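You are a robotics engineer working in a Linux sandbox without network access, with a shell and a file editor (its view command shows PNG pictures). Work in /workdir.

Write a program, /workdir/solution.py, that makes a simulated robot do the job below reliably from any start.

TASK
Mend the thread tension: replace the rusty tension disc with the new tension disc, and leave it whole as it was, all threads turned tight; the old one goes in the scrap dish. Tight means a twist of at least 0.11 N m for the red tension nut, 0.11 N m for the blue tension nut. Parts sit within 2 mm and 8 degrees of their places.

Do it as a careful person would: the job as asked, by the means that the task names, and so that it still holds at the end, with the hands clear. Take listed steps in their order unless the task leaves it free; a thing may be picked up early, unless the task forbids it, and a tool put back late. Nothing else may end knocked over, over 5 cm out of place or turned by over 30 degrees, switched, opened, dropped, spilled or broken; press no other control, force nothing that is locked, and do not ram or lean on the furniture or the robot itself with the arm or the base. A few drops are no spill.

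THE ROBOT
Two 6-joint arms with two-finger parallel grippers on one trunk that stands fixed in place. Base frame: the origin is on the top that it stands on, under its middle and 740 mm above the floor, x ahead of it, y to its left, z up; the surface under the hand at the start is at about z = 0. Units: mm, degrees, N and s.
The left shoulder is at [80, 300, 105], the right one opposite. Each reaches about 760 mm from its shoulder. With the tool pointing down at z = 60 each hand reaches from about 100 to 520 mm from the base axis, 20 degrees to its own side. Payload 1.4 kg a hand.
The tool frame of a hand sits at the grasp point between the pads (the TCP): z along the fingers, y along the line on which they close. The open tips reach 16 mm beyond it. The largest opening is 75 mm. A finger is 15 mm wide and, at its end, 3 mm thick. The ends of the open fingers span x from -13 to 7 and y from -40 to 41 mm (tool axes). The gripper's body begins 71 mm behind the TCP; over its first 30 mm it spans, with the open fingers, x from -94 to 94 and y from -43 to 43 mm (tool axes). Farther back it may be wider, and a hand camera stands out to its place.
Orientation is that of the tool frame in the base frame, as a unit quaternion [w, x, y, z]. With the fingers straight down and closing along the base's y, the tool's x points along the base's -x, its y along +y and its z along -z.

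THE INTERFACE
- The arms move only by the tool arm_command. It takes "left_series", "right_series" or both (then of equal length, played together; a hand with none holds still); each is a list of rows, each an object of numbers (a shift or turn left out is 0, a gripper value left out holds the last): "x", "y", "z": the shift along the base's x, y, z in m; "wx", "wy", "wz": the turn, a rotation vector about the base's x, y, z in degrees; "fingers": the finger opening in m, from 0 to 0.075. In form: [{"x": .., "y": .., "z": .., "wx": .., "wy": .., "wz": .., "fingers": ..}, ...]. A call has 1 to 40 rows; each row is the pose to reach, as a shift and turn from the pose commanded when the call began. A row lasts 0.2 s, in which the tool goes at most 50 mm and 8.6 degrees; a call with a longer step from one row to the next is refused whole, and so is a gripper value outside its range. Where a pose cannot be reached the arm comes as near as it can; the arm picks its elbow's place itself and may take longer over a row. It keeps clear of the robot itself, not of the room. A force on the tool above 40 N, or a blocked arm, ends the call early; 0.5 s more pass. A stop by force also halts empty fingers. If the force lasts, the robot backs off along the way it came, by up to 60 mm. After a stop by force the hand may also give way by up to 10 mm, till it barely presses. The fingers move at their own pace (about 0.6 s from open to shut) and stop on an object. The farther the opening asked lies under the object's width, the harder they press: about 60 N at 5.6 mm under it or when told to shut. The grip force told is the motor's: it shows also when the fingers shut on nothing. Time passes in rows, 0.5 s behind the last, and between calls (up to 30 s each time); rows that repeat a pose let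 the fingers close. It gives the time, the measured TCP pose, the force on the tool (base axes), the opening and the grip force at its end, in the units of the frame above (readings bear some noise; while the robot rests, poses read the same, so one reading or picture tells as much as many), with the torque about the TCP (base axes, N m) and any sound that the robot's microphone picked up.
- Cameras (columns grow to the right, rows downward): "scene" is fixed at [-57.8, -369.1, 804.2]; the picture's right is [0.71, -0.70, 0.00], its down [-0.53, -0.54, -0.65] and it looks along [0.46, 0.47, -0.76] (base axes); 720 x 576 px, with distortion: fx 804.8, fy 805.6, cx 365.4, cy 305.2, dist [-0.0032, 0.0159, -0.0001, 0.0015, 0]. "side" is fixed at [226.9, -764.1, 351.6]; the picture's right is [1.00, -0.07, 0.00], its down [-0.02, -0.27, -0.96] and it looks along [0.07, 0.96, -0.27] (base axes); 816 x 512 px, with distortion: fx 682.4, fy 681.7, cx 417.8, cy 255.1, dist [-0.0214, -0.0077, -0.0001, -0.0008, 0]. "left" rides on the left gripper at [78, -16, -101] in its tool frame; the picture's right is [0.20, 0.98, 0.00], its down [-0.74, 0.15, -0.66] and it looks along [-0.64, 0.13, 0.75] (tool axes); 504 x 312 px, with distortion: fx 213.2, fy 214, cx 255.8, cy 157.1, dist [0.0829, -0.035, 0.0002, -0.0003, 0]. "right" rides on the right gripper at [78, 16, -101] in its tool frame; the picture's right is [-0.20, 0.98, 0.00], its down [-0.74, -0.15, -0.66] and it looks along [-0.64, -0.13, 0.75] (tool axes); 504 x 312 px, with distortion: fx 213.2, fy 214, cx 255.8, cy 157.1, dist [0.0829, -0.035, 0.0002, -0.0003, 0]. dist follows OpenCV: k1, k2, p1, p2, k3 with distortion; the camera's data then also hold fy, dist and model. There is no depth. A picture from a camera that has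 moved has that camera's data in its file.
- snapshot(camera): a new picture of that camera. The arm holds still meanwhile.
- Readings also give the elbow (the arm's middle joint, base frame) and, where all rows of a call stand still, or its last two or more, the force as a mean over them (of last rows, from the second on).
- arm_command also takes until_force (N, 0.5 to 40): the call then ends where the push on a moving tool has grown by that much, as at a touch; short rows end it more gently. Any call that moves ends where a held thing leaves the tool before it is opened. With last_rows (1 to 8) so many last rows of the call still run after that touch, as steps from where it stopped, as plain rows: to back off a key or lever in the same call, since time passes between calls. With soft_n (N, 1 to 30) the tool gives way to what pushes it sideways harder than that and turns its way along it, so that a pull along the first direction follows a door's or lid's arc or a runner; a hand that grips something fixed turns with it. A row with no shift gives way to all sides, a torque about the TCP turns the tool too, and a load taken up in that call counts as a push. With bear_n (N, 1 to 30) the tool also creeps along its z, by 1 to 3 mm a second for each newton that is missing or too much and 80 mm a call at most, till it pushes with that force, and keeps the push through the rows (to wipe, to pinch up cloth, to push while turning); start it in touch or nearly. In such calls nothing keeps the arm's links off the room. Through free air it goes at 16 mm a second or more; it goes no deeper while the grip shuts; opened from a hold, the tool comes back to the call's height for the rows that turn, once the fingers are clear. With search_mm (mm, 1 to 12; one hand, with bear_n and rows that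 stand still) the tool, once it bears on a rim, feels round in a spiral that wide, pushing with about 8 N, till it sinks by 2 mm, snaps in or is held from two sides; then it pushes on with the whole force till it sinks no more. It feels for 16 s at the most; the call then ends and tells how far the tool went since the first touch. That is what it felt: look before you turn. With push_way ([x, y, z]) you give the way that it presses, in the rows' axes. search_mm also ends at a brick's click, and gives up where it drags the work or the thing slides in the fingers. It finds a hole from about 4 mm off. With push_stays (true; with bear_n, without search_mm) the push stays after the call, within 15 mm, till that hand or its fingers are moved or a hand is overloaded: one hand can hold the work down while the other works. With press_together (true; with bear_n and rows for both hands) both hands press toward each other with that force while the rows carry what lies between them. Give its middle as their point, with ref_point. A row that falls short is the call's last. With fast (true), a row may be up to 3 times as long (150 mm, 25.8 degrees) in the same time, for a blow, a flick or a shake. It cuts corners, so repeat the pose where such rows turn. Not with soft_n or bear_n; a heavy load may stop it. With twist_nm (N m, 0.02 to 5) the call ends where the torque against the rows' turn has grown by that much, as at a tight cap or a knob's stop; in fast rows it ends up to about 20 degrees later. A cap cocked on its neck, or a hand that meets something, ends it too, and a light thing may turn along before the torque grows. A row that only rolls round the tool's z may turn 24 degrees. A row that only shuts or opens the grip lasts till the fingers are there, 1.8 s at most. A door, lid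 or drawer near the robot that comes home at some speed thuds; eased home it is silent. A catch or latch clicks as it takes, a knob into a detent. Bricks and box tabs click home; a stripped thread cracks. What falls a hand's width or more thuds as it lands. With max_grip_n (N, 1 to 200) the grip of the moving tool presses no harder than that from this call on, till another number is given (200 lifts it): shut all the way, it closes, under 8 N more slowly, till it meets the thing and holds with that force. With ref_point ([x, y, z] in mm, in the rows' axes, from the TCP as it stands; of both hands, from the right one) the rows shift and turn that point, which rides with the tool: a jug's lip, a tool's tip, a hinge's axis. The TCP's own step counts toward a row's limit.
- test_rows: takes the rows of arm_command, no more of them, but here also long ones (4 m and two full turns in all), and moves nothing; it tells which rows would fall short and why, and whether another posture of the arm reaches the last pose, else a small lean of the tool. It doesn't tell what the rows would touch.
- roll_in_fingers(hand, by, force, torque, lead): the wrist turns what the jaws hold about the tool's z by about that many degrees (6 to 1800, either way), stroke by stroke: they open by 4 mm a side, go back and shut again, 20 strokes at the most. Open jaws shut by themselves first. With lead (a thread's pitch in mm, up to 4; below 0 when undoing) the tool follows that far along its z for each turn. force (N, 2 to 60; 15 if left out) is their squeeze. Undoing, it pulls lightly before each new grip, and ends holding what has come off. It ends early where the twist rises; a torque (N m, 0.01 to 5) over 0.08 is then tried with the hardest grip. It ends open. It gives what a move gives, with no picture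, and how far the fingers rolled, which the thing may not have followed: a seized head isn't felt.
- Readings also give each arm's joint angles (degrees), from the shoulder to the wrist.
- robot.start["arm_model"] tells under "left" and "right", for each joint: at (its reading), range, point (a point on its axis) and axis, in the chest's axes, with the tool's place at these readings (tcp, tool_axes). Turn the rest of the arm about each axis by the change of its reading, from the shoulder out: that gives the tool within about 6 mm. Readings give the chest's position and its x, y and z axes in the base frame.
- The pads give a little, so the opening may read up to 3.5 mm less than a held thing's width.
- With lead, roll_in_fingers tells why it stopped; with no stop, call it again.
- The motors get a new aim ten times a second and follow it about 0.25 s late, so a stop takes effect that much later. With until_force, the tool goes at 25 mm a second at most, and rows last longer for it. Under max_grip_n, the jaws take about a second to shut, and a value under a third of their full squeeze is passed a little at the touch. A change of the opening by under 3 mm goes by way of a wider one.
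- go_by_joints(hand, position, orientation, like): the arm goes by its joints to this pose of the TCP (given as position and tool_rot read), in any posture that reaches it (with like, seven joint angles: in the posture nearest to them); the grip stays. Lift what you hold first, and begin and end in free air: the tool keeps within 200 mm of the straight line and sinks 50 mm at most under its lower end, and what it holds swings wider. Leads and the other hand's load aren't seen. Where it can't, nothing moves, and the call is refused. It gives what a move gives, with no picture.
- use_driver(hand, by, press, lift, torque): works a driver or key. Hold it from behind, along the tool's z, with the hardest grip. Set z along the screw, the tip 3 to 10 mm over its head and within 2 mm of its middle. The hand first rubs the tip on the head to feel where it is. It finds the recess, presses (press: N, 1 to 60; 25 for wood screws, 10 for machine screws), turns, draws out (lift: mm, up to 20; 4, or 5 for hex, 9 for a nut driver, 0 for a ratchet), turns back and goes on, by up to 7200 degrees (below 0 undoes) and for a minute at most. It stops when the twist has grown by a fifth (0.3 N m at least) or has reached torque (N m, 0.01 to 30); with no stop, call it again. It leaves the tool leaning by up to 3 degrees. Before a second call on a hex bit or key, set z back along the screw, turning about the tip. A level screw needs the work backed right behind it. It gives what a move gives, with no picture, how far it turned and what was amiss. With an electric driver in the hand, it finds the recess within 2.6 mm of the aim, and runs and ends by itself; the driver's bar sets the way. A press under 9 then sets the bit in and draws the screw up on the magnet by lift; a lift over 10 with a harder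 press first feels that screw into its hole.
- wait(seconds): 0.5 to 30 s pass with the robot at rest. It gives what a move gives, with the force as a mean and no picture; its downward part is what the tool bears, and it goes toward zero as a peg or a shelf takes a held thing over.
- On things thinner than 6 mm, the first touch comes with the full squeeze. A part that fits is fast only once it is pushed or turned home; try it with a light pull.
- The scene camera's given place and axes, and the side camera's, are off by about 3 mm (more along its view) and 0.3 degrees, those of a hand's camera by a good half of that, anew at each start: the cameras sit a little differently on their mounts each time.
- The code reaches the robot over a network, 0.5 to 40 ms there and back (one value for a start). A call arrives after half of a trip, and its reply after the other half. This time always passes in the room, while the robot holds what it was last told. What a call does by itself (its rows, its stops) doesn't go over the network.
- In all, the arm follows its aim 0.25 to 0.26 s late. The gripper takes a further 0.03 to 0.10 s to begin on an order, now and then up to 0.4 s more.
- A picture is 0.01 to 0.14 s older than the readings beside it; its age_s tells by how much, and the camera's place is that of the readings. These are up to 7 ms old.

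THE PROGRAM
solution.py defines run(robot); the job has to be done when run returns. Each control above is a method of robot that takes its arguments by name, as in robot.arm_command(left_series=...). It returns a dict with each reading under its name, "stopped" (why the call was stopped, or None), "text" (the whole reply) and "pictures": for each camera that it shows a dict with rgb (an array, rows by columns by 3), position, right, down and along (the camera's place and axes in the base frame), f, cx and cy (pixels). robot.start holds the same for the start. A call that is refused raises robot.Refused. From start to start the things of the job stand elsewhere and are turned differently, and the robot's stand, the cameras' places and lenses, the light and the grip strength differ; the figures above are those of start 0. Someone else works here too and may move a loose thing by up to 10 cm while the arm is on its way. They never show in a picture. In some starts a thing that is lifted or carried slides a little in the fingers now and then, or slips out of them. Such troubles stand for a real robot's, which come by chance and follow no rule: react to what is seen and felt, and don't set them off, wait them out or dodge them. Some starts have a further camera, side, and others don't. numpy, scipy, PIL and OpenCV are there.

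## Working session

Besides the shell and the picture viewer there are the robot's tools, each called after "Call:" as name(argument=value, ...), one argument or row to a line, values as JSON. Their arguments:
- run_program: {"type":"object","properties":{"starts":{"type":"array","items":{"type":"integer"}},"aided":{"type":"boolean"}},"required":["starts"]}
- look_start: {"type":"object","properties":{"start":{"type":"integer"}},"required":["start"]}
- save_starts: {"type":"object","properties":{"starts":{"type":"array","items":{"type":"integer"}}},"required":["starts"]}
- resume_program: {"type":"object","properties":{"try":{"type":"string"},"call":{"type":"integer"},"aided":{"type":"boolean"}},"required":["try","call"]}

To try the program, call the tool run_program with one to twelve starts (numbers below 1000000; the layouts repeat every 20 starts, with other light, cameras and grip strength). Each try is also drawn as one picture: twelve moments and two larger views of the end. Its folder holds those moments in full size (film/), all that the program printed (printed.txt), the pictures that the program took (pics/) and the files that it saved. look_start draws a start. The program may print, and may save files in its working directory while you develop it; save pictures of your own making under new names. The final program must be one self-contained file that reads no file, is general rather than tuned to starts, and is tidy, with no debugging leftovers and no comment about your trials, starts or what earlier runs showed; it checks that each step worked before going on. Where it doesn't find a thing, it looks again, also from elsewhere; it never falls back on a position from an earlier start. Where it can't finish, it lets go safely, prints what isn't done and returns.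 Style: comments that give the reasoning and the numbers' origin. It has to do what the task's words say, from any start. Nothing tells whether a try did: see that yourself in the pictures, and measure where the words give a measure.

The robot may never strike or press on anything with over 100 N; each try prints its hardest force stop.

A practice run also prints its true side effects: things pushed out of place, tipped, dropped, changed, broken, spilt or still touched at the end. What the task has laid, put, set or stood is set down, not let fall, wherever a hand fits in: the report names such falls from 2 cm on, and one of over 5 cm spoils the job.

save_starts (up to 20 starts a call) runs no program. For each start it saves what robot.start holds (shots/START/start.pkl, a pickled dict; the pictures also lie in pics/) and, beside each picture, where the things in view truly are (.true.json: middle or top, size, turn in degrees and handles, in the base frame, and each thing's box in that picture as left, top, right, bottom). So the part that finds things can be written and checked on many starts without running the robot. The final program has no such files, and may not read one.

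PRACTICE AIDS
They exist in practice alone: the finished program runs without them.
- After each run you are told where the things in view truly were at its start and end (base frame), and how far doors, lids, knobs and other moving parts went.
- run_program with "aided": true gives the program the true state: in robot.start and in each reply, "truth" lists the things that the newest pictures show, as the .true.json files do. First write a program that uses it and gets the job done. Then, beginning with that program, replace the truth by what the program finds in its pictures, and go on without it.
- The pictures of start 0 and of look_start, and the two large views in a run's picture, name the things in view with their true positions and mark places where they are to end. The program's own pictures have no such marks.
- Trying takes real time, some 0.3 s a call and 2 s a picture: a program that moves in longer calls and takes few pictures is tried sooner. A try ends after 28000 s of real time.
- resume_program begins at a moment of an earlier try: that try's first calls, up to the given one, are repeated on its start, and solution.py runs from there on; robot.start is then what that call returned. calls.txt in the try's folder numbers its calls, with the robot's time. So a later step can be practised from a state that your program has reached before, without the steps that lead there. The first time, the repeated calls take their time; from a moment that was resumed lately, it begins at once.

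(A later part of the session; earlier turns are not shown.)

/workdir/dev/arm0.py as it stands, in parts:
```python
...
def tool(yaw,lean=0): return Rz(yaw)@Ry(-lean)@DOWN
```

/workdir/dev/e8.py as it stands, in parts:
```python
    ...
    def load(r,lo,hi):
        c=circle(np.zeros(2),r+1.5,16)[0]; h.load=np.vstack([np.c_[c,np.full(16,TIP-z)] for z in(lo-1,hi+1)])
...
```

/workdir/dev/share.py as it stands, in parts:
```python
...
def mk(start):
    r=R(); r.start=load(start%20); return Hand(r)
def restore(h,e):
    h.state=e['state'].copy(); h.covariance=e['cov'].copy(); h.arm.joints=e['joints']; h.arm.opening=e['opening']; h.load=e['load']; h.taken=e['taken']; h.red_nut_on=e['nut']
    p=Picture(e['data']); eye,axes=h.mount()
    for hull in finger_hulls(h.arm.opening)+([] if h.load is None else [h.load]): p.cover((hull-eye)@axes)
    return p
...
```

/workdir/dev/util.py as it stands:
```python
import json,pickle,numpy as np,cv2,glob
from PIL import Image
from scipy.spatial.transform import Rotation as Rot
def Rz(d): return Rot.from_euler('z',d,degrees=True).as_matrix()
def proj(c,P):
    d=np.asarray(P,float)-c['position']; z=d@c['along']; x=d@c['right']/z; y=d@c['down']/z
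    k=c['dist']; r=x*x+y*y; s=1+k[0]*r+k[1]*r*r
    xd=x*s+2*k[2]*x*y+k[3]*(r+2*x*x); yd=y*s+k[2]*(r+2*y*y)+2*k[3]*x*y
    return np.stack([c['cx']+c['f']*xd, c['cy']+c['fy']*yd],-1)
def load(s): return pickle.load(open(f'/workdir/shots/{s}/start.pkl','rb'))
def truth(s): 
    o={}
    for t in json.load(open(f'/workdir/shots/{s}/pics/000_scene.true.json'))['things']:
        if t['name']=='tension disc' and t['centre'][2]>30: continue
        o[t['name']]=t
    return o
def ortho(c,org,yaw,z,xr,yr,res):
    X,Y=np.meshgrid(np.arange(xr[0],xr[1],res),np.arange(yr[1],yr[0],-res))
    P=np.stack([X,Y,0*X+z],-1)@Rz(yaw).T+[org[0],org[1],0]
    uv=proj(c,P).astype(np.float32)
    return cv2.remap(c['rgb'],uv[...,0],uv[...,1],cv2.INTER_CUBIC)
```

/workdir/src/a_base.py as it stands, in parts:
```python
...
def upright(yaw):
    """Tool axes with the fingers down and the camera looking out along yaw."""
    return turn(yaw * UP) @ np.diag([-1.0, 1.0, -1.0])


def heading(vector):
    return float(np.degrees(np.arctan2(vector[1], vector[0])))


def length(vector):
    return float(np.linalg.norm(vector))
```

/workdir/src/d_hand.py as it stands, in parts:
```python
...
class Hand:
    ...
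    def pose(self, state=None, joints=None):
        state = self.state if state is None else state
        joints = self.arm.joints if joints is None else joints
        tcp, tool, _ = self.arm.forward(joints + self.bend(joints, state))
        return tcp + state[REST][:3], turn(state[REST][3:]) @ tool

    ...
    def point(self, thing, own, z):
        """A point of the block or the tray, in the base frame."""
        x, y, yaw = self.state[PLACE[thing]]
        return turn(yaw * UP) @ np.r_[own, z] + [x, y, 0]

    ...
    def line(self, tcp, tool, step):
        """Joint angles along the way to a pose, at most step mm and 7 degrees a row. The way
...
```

View /tmp/v.png

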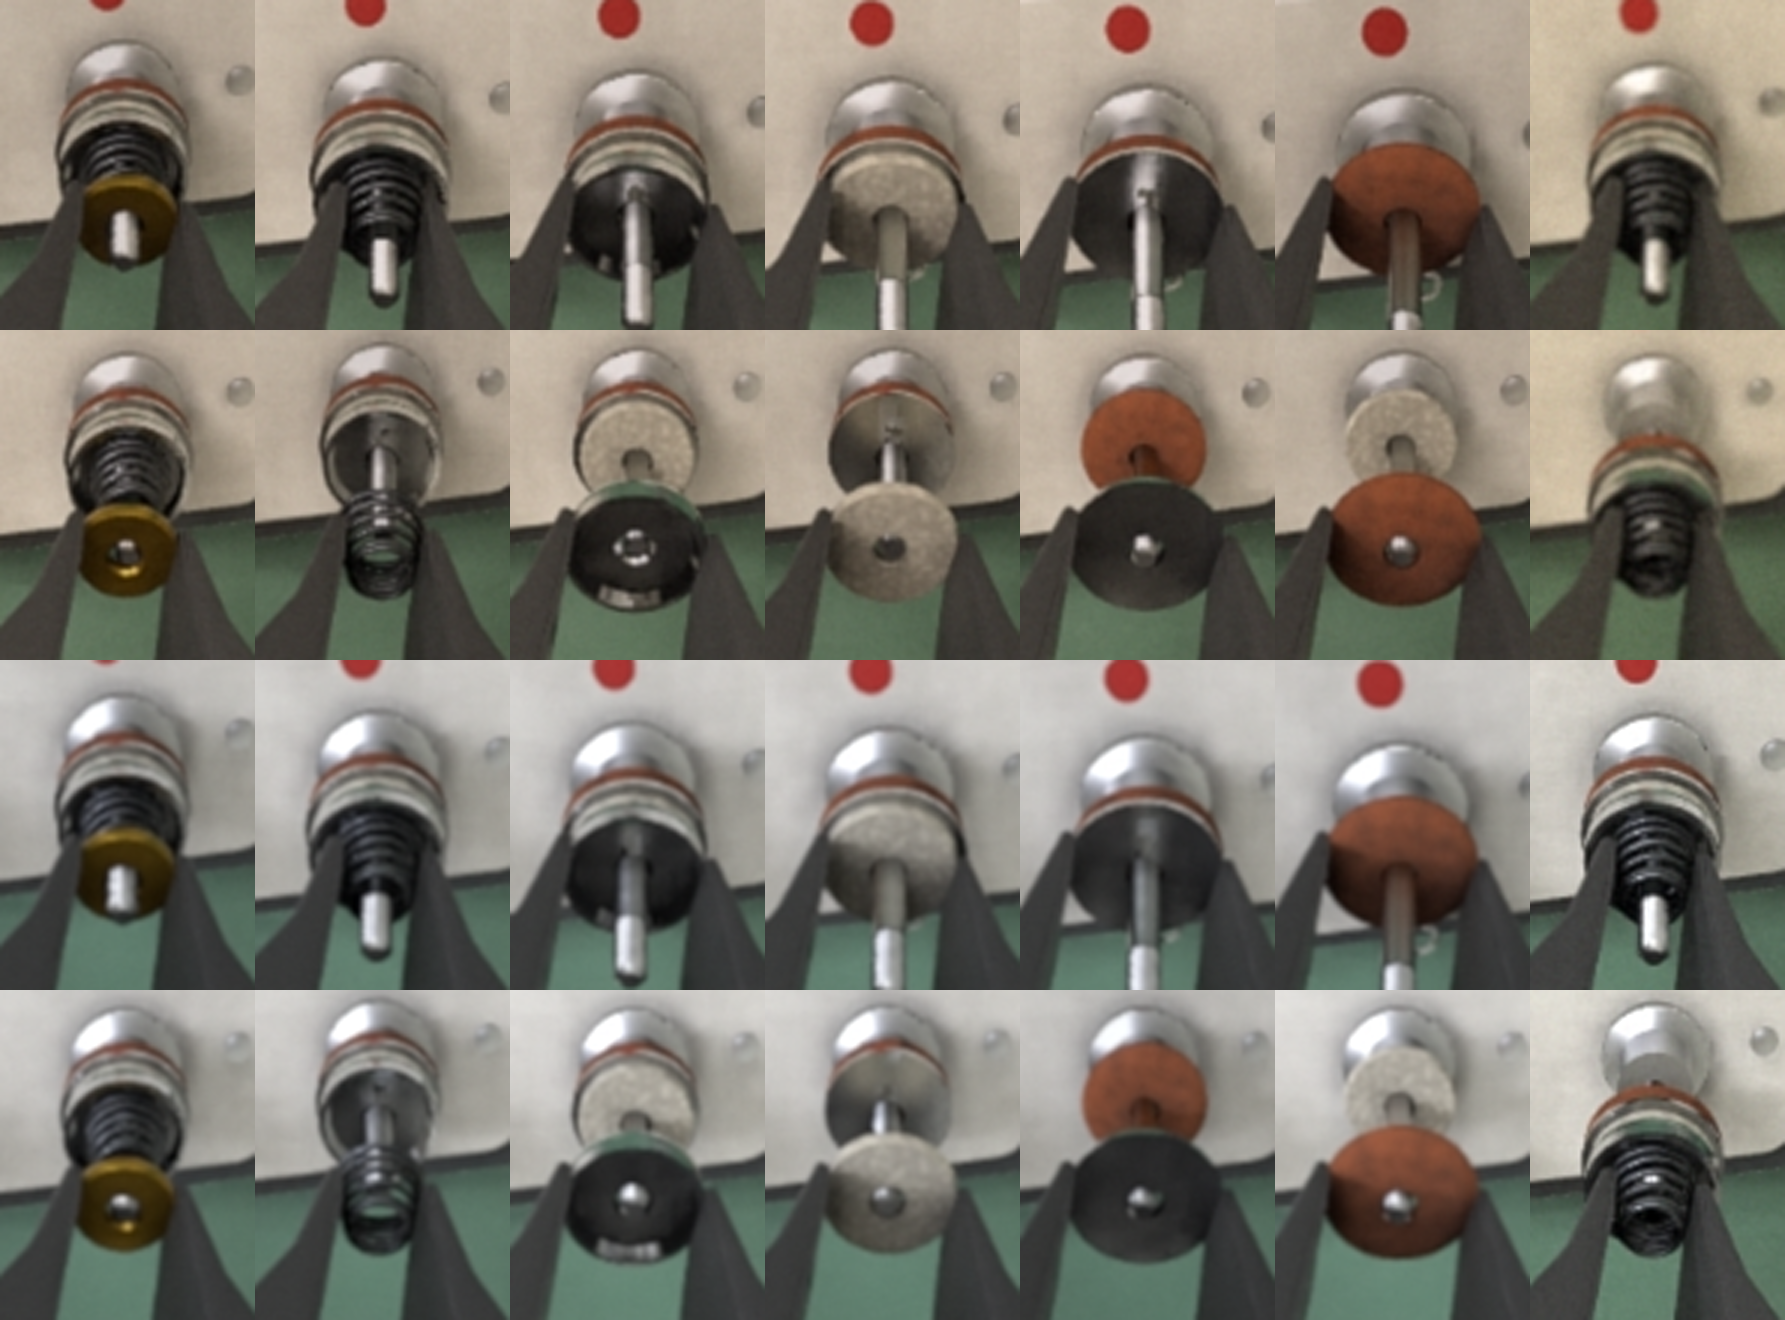

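```bash
cd /workdir && cat > /tmp/t.py <<'EOF'
import sys; sys.path.insert(0,'/workdir/dev')
from share import *
np.set_printoptions(linewidth=200,suppress=True,precision=2)
L=pickle.load(open('/workdir/runs/024_start18/log.pkl','rb')); e=[e for e in L if e['n']==335][0]
h=mk(18); restore(h,e); h.arm.aim=e['arm2'][0]; print(e['lies'],h.state,h.pose(),h.arm.aim,h.arm.limits.T)
site=e['lies']['cup'][0]; P=h.point('tray',site[1],133); print(P,length((P-h.arm.points[0])[:2]))
jf=h.joints_for
def f(tcp,tool,near=None):
    print(tcp,heading(-tool[:,0]),end=' '); r=jf(tcp,tool,near); print(r); return r
h.joints_for=f
b=heading(P-h.arm.points[0])
for yaw in (h.state[26]+90,b+38):
    try: h.line(P,upright(yaw),30)
    except Trouble as t: print(t)
EOF
python3 /tmp/t.py
```

```text
{'new disc': (('tray', array([ 90., -35.]), 31.4), 20.0), 'washer': (('tray', array([-89.99,  35.17]), 31.4), 20.0), 'spring': (('tray', array([0.13, 1.58]), 0), 6.2), 'cup': (('tray', array([89.75, 34.57]), 31.4), 20.0), 'felt pad': (('tray', array([-29.63,  35.82]), 31.4), 20.0), 'upper disc': (('tray', array([29.78, 35.48]), 31.4), 20.0)} [   2.27   -0.37   -0.3    -1.99    1.1    -4.58   -1.09   -0.31   -0.63   -0.3    -0.3     0.07    0.09   -0.09   -0.1     0.43   -0.41   -0.51   -0.55   -0.15   -0.03  149.84   64.61  -91.86
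  163.23  281.4  -177.07] (array([153.18, 109.39, 131.42]), array([[-0.93,  0.37, -0.  ],
       [ 0.37,  0.93,  0.  ],
       [ 0.  ,  0.  , -1.  ]])) [ 54.54  -5.84 108.16  79.44  88.71  39.7 ] [[-148.  -88.    2.  -88.    2. -118.]
 [ 173.  118.  175.   88.  178.  118.]]
[ 75.37 242.29 133.  ] 59.72057279425294
[143.46 120.93 132.98] -28.311716755718532 [ 56.05  -8.6  110.63  79.81  88.72  34.68]
[133.75 133.34 132.98] -34.84038933066998 [ 57.67 -11.46 113.02  80.33  88.72  29.77]
[124.55 146.05 132.98] -41.36906222952928 [ 59.4  -14.4  115.33  81.04  88.73  24.97]
[115.89 159.06 132.99] -47.89773536239459 [ 61.26 -17.44 117.54  81.93  88.74  20.3 ]
[107.75 172.34 132.99] -54.42640862574587 [ 63.27 -20.59 119.65  83.03  88.74  15.78]
[100.17 185.88 132.99] -60.955081908549985 [ 65.46 -23.83 121.64  84.34  88.75  11.44]
[ 93.13 199.66 132.99] -67.48375509865838 [ 67.79 -30.18 124.51  84.84  88.68   7.25]
[ 86.64 213.66 133.  ] -74.01242808924829 [ 70.69 -40.23 127.91  84.97  88.83   3.61]
[ 80.72 227.88 133.  ] -80.54110078505649 [ 78.16 -58.81 132.33  84.66  91.52   3.98]
[ 75.37 242.29 133.  ] -87.06977310816234 a place is out of the arm's reach
[136.93 129.17 132.98] -24.33414980316712 [ 55.71 -11.2  112.8   80.27  88.72  38.31]
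[121.6  150.36 132.98] -26.885255143625486 [ 56.71 -16.63 116.95  81.65  88.73  36.76]
[107.75 172.34 132.99] -29.436360563330783 [ 57.46 -22.11 120.6   83.59  88.74  34.96]
[ 95.41 195.04 132.99] -31.987466028774747 [ 57.07 -30.61 124.83  85.    88.14  32.03]
[ 84.61 218.38 133.  ] -34.53857150640337 [ 43.99 -52.58 131.85  84.88  79.92  17.8 ]
[ 75.37 242.29 133.  ] -37.089676962650465 a place is out of the arm's reach
```

```bash
cd /workdir && ls && ls src dev && wc -l src/*.py && cat src/a_base.py src/b_vision.py
```

```text
dev
pics
runs
shots
solution.py
src
start0
dev:
arm0.py
ba.py
base.py
bk.py
dbg.py
dbg2.py
e1.py
e10.py
e11.py
e12.py
e2.py
e3.py
e4.py
e5.py
e6.py
e7.py
e8.py
e9.py
fing.py
goon.py
gp.py
inhand.py
kin.py
mk.sh
mkres.py
mock.py
mont.py
share.py
util.py
vis0.py

src:
a_base.py
b_vision.py
c_arm.py
d_hand.py
e_job.py
   38 src/a_base.py
  336 src/b_vision.py
  130 src/c_arm.py
  207 src/d_hand.py
  385 src/e_job.py
 1096 total
from collections import namedtuple

import cv2
import numpy as np
from scipy.spatial.distance import cdist
from scipy.spatial.transform import Rotation

# ---------------------------------------------------------------- geometry

UP = np.array([0.0, 0.0, 1.0])


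class Trouble(Exception):
    """A step did not work, and trying it again did not help."""


def turn(vector):
    """Rotation matrix of a rotation vector in degrees."""
    return cv2.Rodrigues(np.radians(np.asarray(vector, float)))[0]


def turn_of(matrix):
    """Rotation vector, in degrees, of a rotation matrix."""
    return Rotation.from_matrix(matrix).as_rotvec(degrees=True)


def upright(yaw):
    """Tool axes with the fingers down and the camera looking out along yaw."""
    return turn(yaw * UP) @ np.diag([-1.0, 1.0, -1.0])


def heading(vector):
    return float(np.degrees(np.arctan2(vector[1], vector[0])))


def length(vector):
    return float(np.linalg.norm(vector))


# ---------------------------------------------------------------- outlines
# An outline is a row of points on a thing's silhouette, each with its tangent
# and its outward direction. Sizes were measured in calibrated pictures, as the
# edges appear there (rounded corners make them a little smaller than drawn).

# Weights of R, G and B that make the inside of an outline the brighter side.
BRIGHT, DARK = (0.33, 0.34, 0.33), (0, -1, 0)
RED, BLUE = (1, -1, 0), (-1, 0, 1)
WOOD, NOT_WOOD = (1, 0, -1), (-1, 0, 1)
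WOOD_ON_GREEN = (1, -0.5, -0.5)

# Block frame: x from the red post to the blue one, origin on the table.
RED_POST, BLUE_POST = np.array([-45.0, 0.0]), np.array([45.0, 0.0])
RED_DOT, BLUE_DOT = np.array([-45.0, -28.0]), np.array([45.0, -28.0])
DOT_Z, NUT_Z = 29.3, 101.0
# Tray frame: two rows of four pegs, 60 mm by 70 mm apart.
PEGS = [np.array([x, y]) for y in (-35.0, 35.0) for x in (-90.0, -30.0, 30.0, 90.0)]
TIP = 15.05                  # the fingers' flat ends, along the tool's z


def circle(centre, radius, count):
    angle = (np.arange(count) + 0.5) * 2 * np.pi / count
    out = np.c_[np.cos(angle), np.sin(angle)]
    return centre + radius * out, out


def rectangle(half_x, half_y, corner, rounded=False):
    """Points about 4 mm apart; sharp corners are left out."""
    points, outs = [], []
    along_x = np.linspace(-1, 1, int(half_x / 2)) * (half_x - corner - 1)
    along_y = np.linspace(-1, 1, int(half_y / 2)) * (half_y - corner - 1)
    for side in (1, -1):
        points += [(x, side * half_y) for x in along_x] + [(side * half_x, y) for y in along_y]
        outs += [(0, side)] * len(along_x) + [(side, 0)] * len(along_y)
    if rounded:
        arc, out = circle(np.zeros(2), corner, 24)
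        points += list(arc + np.sign(out) * [half_x - corner, half_y - corner])
        outs += list(out)
    return np.array(points, float), np.array(outs, float)


def prism(shape, near_z, far_z, eye):
    """Seen from above, an upright prism ends at its foot on the near side, at its top beyond."""
    points, out = shape
    near = ((eye[:2] - points) * out).sum(1) > 0
    zero = np.zeros(len(points))
    return (np.c_[points, np.where(near, near_z, far_z)],
            np.c_[-out[:, 1], out[:, 0], zero], np.c_[out, zero])


def flanks(centre, radius, low, high, eye, count):
    """The two upright silhouette lines of a cylinder."""
    to_eye = eye[:2] - centre
    spread = np.arccos(min(1.0, radius / length(to_eye)))
    angle = np.repeat(np.arctan2(to_eye[1], to_eye[0]) + np.array([spread, -spread]), count)
    out = np.c_[np.cos(angle), np.sin(angle), 0 * angle]
    z = np.tile(low + (high - low) * (np.arange(count) + 0.5) / count, 2)
    return np.c_[centre + radius * out[:, :2], z], np.tile(UP, (2 * count, 1)), out


def in_line_of_sight(points, eye, centre, radius, low, high):
    """Which points have this upright cylinder before or behind them."""
    ray = eye - points
    ends = np.sort(np.clip((np.array([[low], [high]]) - points[:, 2]) / ray[:, 2], -1e3, 1), 0)
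    nearest = ((centre - points[:, :2]) * ray[:, :2]).sum(1) / (ray[:, :2] ** 2).sum(1)
    along = np.clip(nearest, ends[0], ends[1])[:, None]
    return np.linalg.norm(points[:, :2] + along * ray[:, :2] - centre, axis=1) < radius


class Outlines:
    """All outline points of a thing that are clear of its own other bodies."""

    def __init__(self, lines, bodies, eye):
        # lines: (kind, colour weights, outline, index of the body it belongs to)
        counts = [len(line[2][0]) for line in lines]
        points, tangents, outs = (np.vstack([line[2][i] for line in lines]) for i in range(3))
        kinds, weights, owners = (np.repeat([line[i] for line in lines], counts, 0) for i in (0, 1, 3))
        clear = np.ones(len(points), bool)
        for index, body in enumerate(bodies):
            clear &= (owners == index) | ~in_line_of_sight(points, eye, *body)
        self.points, self.tangents, self.outs = points[clear], tangents[clear], outs[clear]
        self.kinds, self.weights = kinds[clear], weights[clear]


def block_outlines(eye, red_nut_on):
    lines = [("plate", BRIGHT, prism(rectangle(87.9, 37.85, 12.3, True), 22.0, 28.0, eye), -1)]
    bodies = []
    for post, dot, colour in ((RED_POST, RED_DOT, RED), (BLUE_POST, BLUE_DOT, BLUE)):
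        lines.append(("dot", colour, prism(circle(dot, 4.62, 20), DOT_Z, DOT_Z, eye), -1))
        # The stack, the wire thread guide behind it, and the nut.
        bodies += [(post, 17.5, 28, 75), (post, 12, 75, 93), (post + [0, 30], 5, 28, 58),
                   (post, 13.5, 92, 107)]
        if red_nut_on or colour is BLUE:
            own = len(bodies) - 1
            lines += [("nut", colour, prism(circle(post, 12.04, 36), 95.9, 105.7, eye), own),
                      ("nut", colour, flanks(post, 12.04, 95.9, 105.7, eye, 3), own)]
    return Outlines(lines, bodies, eye)


def tray_outlines(eye, taken):
    lines = [("rim", WOOD_ON_GREEN, prism(rectangle(124.85, 69.95, 3), 0.7, 9.05, eye), -1),
             ("floor", NOT_WOOD, prism(rectangle(120.35, 65.25, 8), 9.05, 6.35, eye), -1)]
    bodies = []
    for index, peg in enumerate(PEGS):
        own = len(bodies)
        bodies.append((peg, 9, 6, 20))
        if index in taken:
            bodies.append((peg, 17.5, 19, 20 + max(12, taken[index])))
            continue
        bodies.append((peg, 3.8, 20, 32))
        lines += [("peg", WOOD, prism(circle(peg, 7.4, 20), 6.35, 19.25, eye), own),
                  ("peg", WOOD, flanks(peg, 7.4, 6.35, 19.25, eye, 4), own),
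                  ("pin", WOOD, prism(circle(peg, 2.23, 10), 19.25, 30.3, eye), own + 1)]
    return Outlines(lines, bodies, eye)


def finger_outlines(opening):
    """Tool frame. Per edge: its ends (y counted from the pad), points, outward direction."""
    edges = [((-28.79, 0.82, -12), (-8.39, 0.09, 11), 14, (-0.8, 0, 0.6)),
             ((-3, 0.25, TIP), (4, 0.25, TIP), 6, (0, 0, 1)),
             ((6.07, 0.6, TIP), (6.07, 1.4, TIP), 3, (0.7, 0, 0.7)),
             ((6.8, 2.9, 13), (6.9, 6.56, -8), 14, (0, 1, 0))]
    lines = []
    for mirror in np.array([[1, 1, 1], [1, -1, 1]]):
        for first, last, count, out in edges:
            points = (np.linspace(first, last, count) + [0, opening / 2, 0]) * mirror
            tangent = (points[-1] - points[0]) / length(points[-1] - points[0])
            outline = points, np.tile(tangent, (count, 1)), np.tile(out * mirror, (count, 1))
            lines.append(("finger", DARK, outline, -1))
    return Outlines(lines, [], None)


def finger_hulls(opening):
    """Corners of the convex pieces of the two fingers, in the tool frame."""
    pieces = ([(6, 0, 15), (-4, 0, 15), (7, 3, 14), (7, 6.5, -8), (-29, 0, -12)],
              [(7, 6.5, -8), (-29, 0, -12), (-50, 0, -42), (10, 0, -72), (10, 22, -50), (10, 23, -72)])
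    return [(np.array(piece) + [0, opening / 2, 0]) * [1, side, 1]
            for piece in pieces for side in (1, -1)]


# ---------------------------------------------------------------- pictures

class Picture:
    """A picture of the hand's camera, with its colour cast taken out."""

    def __init__(self, data):
        self.data = data
        rgb = data["rgb"].astype(np.float32)
        # The gripper's body is neutral grey and always fills the bottom middle.
        grey = np.median(rgb[285:305, 170:290].reshape(-1, 3), 0)
        self.rgb = rgb * (grey.mean() / grey)
        self.height, self.width = rgb.shape[:2]
        self.covered = np.zeros(rgb.shape[:2], np.uint8)
        self.covered[240:, 90:440] = 1

    def pixels(self, points):
        """Pixels of points given in the camera's axes."""
        k1, k2, p1, p2 = self.data["dist"][:4]
        depth = np.maximum(points[..., 2], 1e-3)
        x, y = points[..., 0] / depth, points[..., 1] / depth
        r2 = np.minimum(x * x + y * y, 2.5)       # the lens model holds only inside the picture
        scale = 1 + k1 * r2 + k2 * r2 * r2
        u = x * scale + 2 * p1 * x * y + p2 * (r2 + 2 * x * x)
        v = y * scale + p1 * (r2 + 2 * y * y) + 2 * p2 * x * y
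        return np.stack([self.data["cx"] + self.data["f"] * u, self.data["cy"] + self.data["fy"] * v], -1)

    def on_plane(self, pixel, camera, z):
        """Where a pixel's ray meets the level plane z."""
        data = self.data
        lens = np.array([[data["f"], 0, data["cx"]], [0, data["fy"], data["cy"]], [0, 0, 1]])
        flat = cv2.undistortPoints(np.array([[pixel]], float), lens, np.array(data["dist"]))[0, 0]
        eye, axes = camera
        ray = axes @ np.r_[flat, 1]
        return eye + ray * (z - eye[2]) / min(ray[2], -1e-3)

    def cover(self, points):
        """Mark the hull of these points (camera axes) as hiding what lies behind."""
        hull = cv2.convexHull(np.round(self.pixels(points)).astype(np.int32))
        cv2.fillConvexPoly(self.covered, hull, 1)
        cv2.polylines(self.covered, [hull], True, 1, 7)

    def shows(self, points, pixels, behind_fingers=True):
        u, v = pixels[..., 0], pixels[..., 1]
        inside = ((points[..., 2] > 20) & (u > 4) & (u < self.width - 5) & (v > 4) & (v < self.height - 5))
        if behind_fingers:
            inside &= self.covered[np.clip(v, 0, self.height - 1).astype(int),
                                   np.clip(u, 0, self.width - 1).astype(int)] == 0
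        return inside

    def sample(self, pixels, image=None):
        pixels = np.clip(pixels, -10, 1000).astype(np.float32)
        return cv2.remap(self.rgb if image is None else image, pixels[..., 0], pixels[..., 1],
                         cv2.INTER_LINEAR, borderMode=cv2.BORDER_REPLICATE)

    def mask(self, colour):
        """Pixels of one of the job's plain colours, by ratios that shading leaves alone."""
        r, g, b = np.moveaxis(cv2.GaussianBlur(self.rgb, (0, 0), 0.8), -1, 0) + 5
        found = {"red": (r > 1.9 * g) & (r > 1.9 * b) & (g < 1.35 * b),
                 "blue": (b > 1.4 * r) & (b > 1.2 * g),
                 "wood": (r > 1.4 * b) & (r - g > 0.25 * (r - b)) & (r - g < 0.65 * (r - b)),
                 "green": (g > 1.12 * r) & (g > 1.08 * b)}[colour]
        return (found & (self.covered == 0)).astype(np.uint8)

    def from_above(self, image, camera, z, grid):
        """An image laid onto the plane z at the grid's x and y; zero where it shows nothing."""
        eye, axes = camera
        points = (np.dstack([grid, np.full(grid.shape[:2], z)]) - eye) @ axes
        pixels = self.pixels(points)
        return self.sample(pixels, image.astype(np.float32)) * self.shows(points, pixels)

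    def edges(self, outlines, camera, reach, behind_fingers=True):
        """Seek each outline point's edge along its normal, up to reach pixels either way.

        Gives which points are in view, the edges' pixels, the normals, and the
        steps in colour (zero where there is no edge).
        """
        eye, axes = camera
        points = (outlines.points - eye) @ axes
        pixels = self.pixels(points)
        along = self.pixels(points + 0.1 * outlines.tangents @ axes) - pixels
        along /= np.maximum(np.linalg.norm(along, axis=1), 1e-9)[:, None]
        normals = np.c_[along[:, 1], -along[:, 0]]
        outward = self.pixels(points + 0.1 * outlines.outs @ axes) - pixels
        normals *= np.sign((normals * outward).sum(1))[:, None]
        seen = self.shows(points, pixels, behind_fingers)

        steps = np.arange(-reach - 2, reach + 2.01, 0.5)
        line = pixels[:, None] + steps[None, :, None] * normals[:, None]
        colours = sum(self.sample(line + side * along[:, None]) for side in (-0.8, 0, 0.8)) / 3
        value = (colours * outlines.weights[:, None]).sum(-1)
        drop = (value[:, :-4] + value[:, 1:-3] - value[:, 3:-1] - value[:, 4:]) / 2
        steps = steps[2:-2]
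        nearness = 1 - 0.3 * (steps[1:-1] / (reach + 1)) ** 2
        best, rows = np.argmax(drop[:, 1:-1] * nearness, 1) + 1, np.arange(len(drop))
        before, peak, after = (drop[rows, best + i] for i in (-1, 0, 1))
        bend = np.minimum(before - 2 * peak + after, -1e-6)
        offsets = steps[best] + 0.5 * np.clip(0.5 * (before - after) / bend, -1, 1)
        found = seen & (peak > 5) & (peak >= before) & (peak >= after)     # grain stays under 5
        return seen, pixels + offsets[:, None] * normals, normals, peak * found


# ---------------------------------------------------------------- first guesses

CELL = 2.5
TABLE_GRID = np.dstack(np.meshgrid(np.arange(0, 560, CELL), np.arange(-420, 620, CELL), indexing="ij"))


def guess_block(picture, camera):
    """Poses (x, y, yaw) that put a red and a blue blob on the nuts or the dots, best first."""
    marks = {}
    for colour, post, dot in (("red", RED_POST, RED_DOT), ("blue", BLUE_POST, BLUE_DOT)):
        marks[colour] = []
        _, _, stats, centres = cv2.connectedComponentsWithStats(picture.mask(colour))
        for area, centre in zip(stats[1:, 4], centres[1:]):
            for own, z, face in ((post, NUT_Z, 560.0), (dot, DOT_Z, 55.0)):      # mm^2 seen aslant
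                place = picture.on_plane(centre, camera, z)
                depth = (place - camera[0]) @ camera[1][:, 2]
                misfit = abs(np.log(area * (depth / picture.data["f"]) ** 2 / face))
                if misfit < 1 and area > 8:
                    marks[colour].append((own, place[:2], misfit))
    guesses = []
    for red_own, red, red_misfit in marks["red"]:
        for blue_own, blue, blue_misfit in marks["blue"]:
            stretch = abs(length(blue - red) - length(blue_own - red_own))
            if stretch < 20:             # a camera 6 degrees off stretches the pair that much
                yaw = heading(blue - red) - heading(blue_own - red_own)
                middle = (red + blue) / 2 - turn(yaw * UP)[:2, :2] @ (red_own + blue_own) / 2
                misfit = stretch / 10 + red_misfit + blue_misfit + 2 * (red_own[1] != blue_own[1])
                guesses.append((misfit, np.r_[middle, (yaw + 270) % 360 - 270]))
    return [pose for _, pose in sorted(guesses, key=lambda guess: guess[0])[:4]]


def guess_tray(picture, camera):
    """Poses that lay the rim and pegs on wood colour, and the floor on no table green."""
    wood = cv2.GaussianBlur(picture.from_above(picture.mask("wood"), camera, 11, TABLE_GRID), (0, 0), 1.5)
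    green = picture.from_above(picture.mask("green"), camera, 11, TABLE_GRID)
    if wood.sum() * CELL ** 2 < 1200:           # less than a third of the rim
        return []
    span = np.arange(-150, 151, CELL)
    patch = np.dstack(np.meshgrid(span, span, indexing="ij"))
    guesses = []
    for yaw in range(-180, 0, 4):               # the tray looks the same after half a turn
        own = patch @ turn(yaw * UP)[:2, :2]
        edge = np.maximum(np.abs(own[..., 0]) - 122, np.abs(own[..., 1]) - 67)
        pegs = np.min([np.linalg.norm(own - peg, axis=-1) for peg in PEGS], 0)
        wooden = ((np.abs(edge) < 5) | (pegs < 10)).astype(np.float32)
        score = (cv2.filter2D(wood, -1, wooden, borderType=cv2.BORDER_CONSTANT)
                 - 0.3 * cv2.filter2D(green, -1, (edge < -6).astype(np.float32), borderType=cv2.BORDER_CONSTANT))
        best = np.unravel_index(np.argmax(score), score.shape)
        guesses.append((-score[best], np.r_[TABLE_GRID[best], yaw]))
    return [pose for _, pose in sorted(guesses, key=lambda guess: guess[0])[:3]]



def find_dish(picture, camera):
    """Middle of the scrap dish, and the share of its face that shows red; None if there is none.

    Seen on the plane at half its height, the dish is a red box of some 130 by 115 mm.
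    """
    red = picture.from_above(picture.mask("red"), camera, 15, TABLE_GRID)
    seen = picture.from_above(np.ones(picture.covered.shape), camera, 15, TABLE_GRID)
    span = np.arange(-110, 111, CELL)
    patch = np.dstack(np.meshgrid(span, span, indexing="ij"))
    found = []
    for yaw in range(0, 180, 10):
        box = (np.abs(patch @ turn(yaw * UP)[:2, :2]) < [65, 57]).all(-1).astype(np.float32)
        # What stands before the dish is not red either, so that counts less than red does.
        score = cv2.filter2D(red - 0.3 * (seen - red), -1, box / box.sum(), borderType=cv2.BORDER_CONSTANT)
        best = np.unravel_index(np.argmax(cv2.GaussianBlur(score, (0, 0), 2)), score.shape)
        found.append((score[best], TABLE_GRID[best]))
    share, middle = max(found, key=lambda item: item[0])
    return (middle, share) if share > 0.3 else None


def rim_arcs(part):
    """Points, from the foot's middle along the tool's axes, and tangents of a part's far and near rim."""
    points, tangents = [], []
    for (radius, height), angles in zip(part.rims, (np.linspace(120, 240, 19), np.linspace(-55, 55, 10))):
        cos, sin = np.cos(np.radians(angles)), np.sin(np.radians(angles))
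        points.append(np.c_[radius * cos, radius * sin, np.full(len(cos), -height)])
        tangents.append(np.c_[-sin, cos, 0 * cos])
    return np.vstack(points), np.vstack(tangents)


def find_held(picture, camera, part, foot):
    """How far a held part lies from where it is thought to be, along the tool's x."""
    eye, axes = camera
    points, tangents = rim_arcs(part)
    shifts = np.arange(-6, 6.01, 0.1)
    places = (points + foot + shifts[:, None, None] * [1, 0, 0] - eye) @ axes
    pixels = picture.pixels(places)
    along = picture.pixels(places + 0.1 * tangents @ axes) - pixels
    normals = along[..., ::-1] * [1, -1] / np.linalg.norm(along, axis=-1, keepdims=True)
    steps = np.linalg.norm(picture.sample(pixels + 0.8 * normals) - picture.sample(pixels - 0.8 * normals), axis=-1)
    return shifts[np.argmax(np.sqrt(steps).mean(1) - 0.04 * shifts ** 2)]
```

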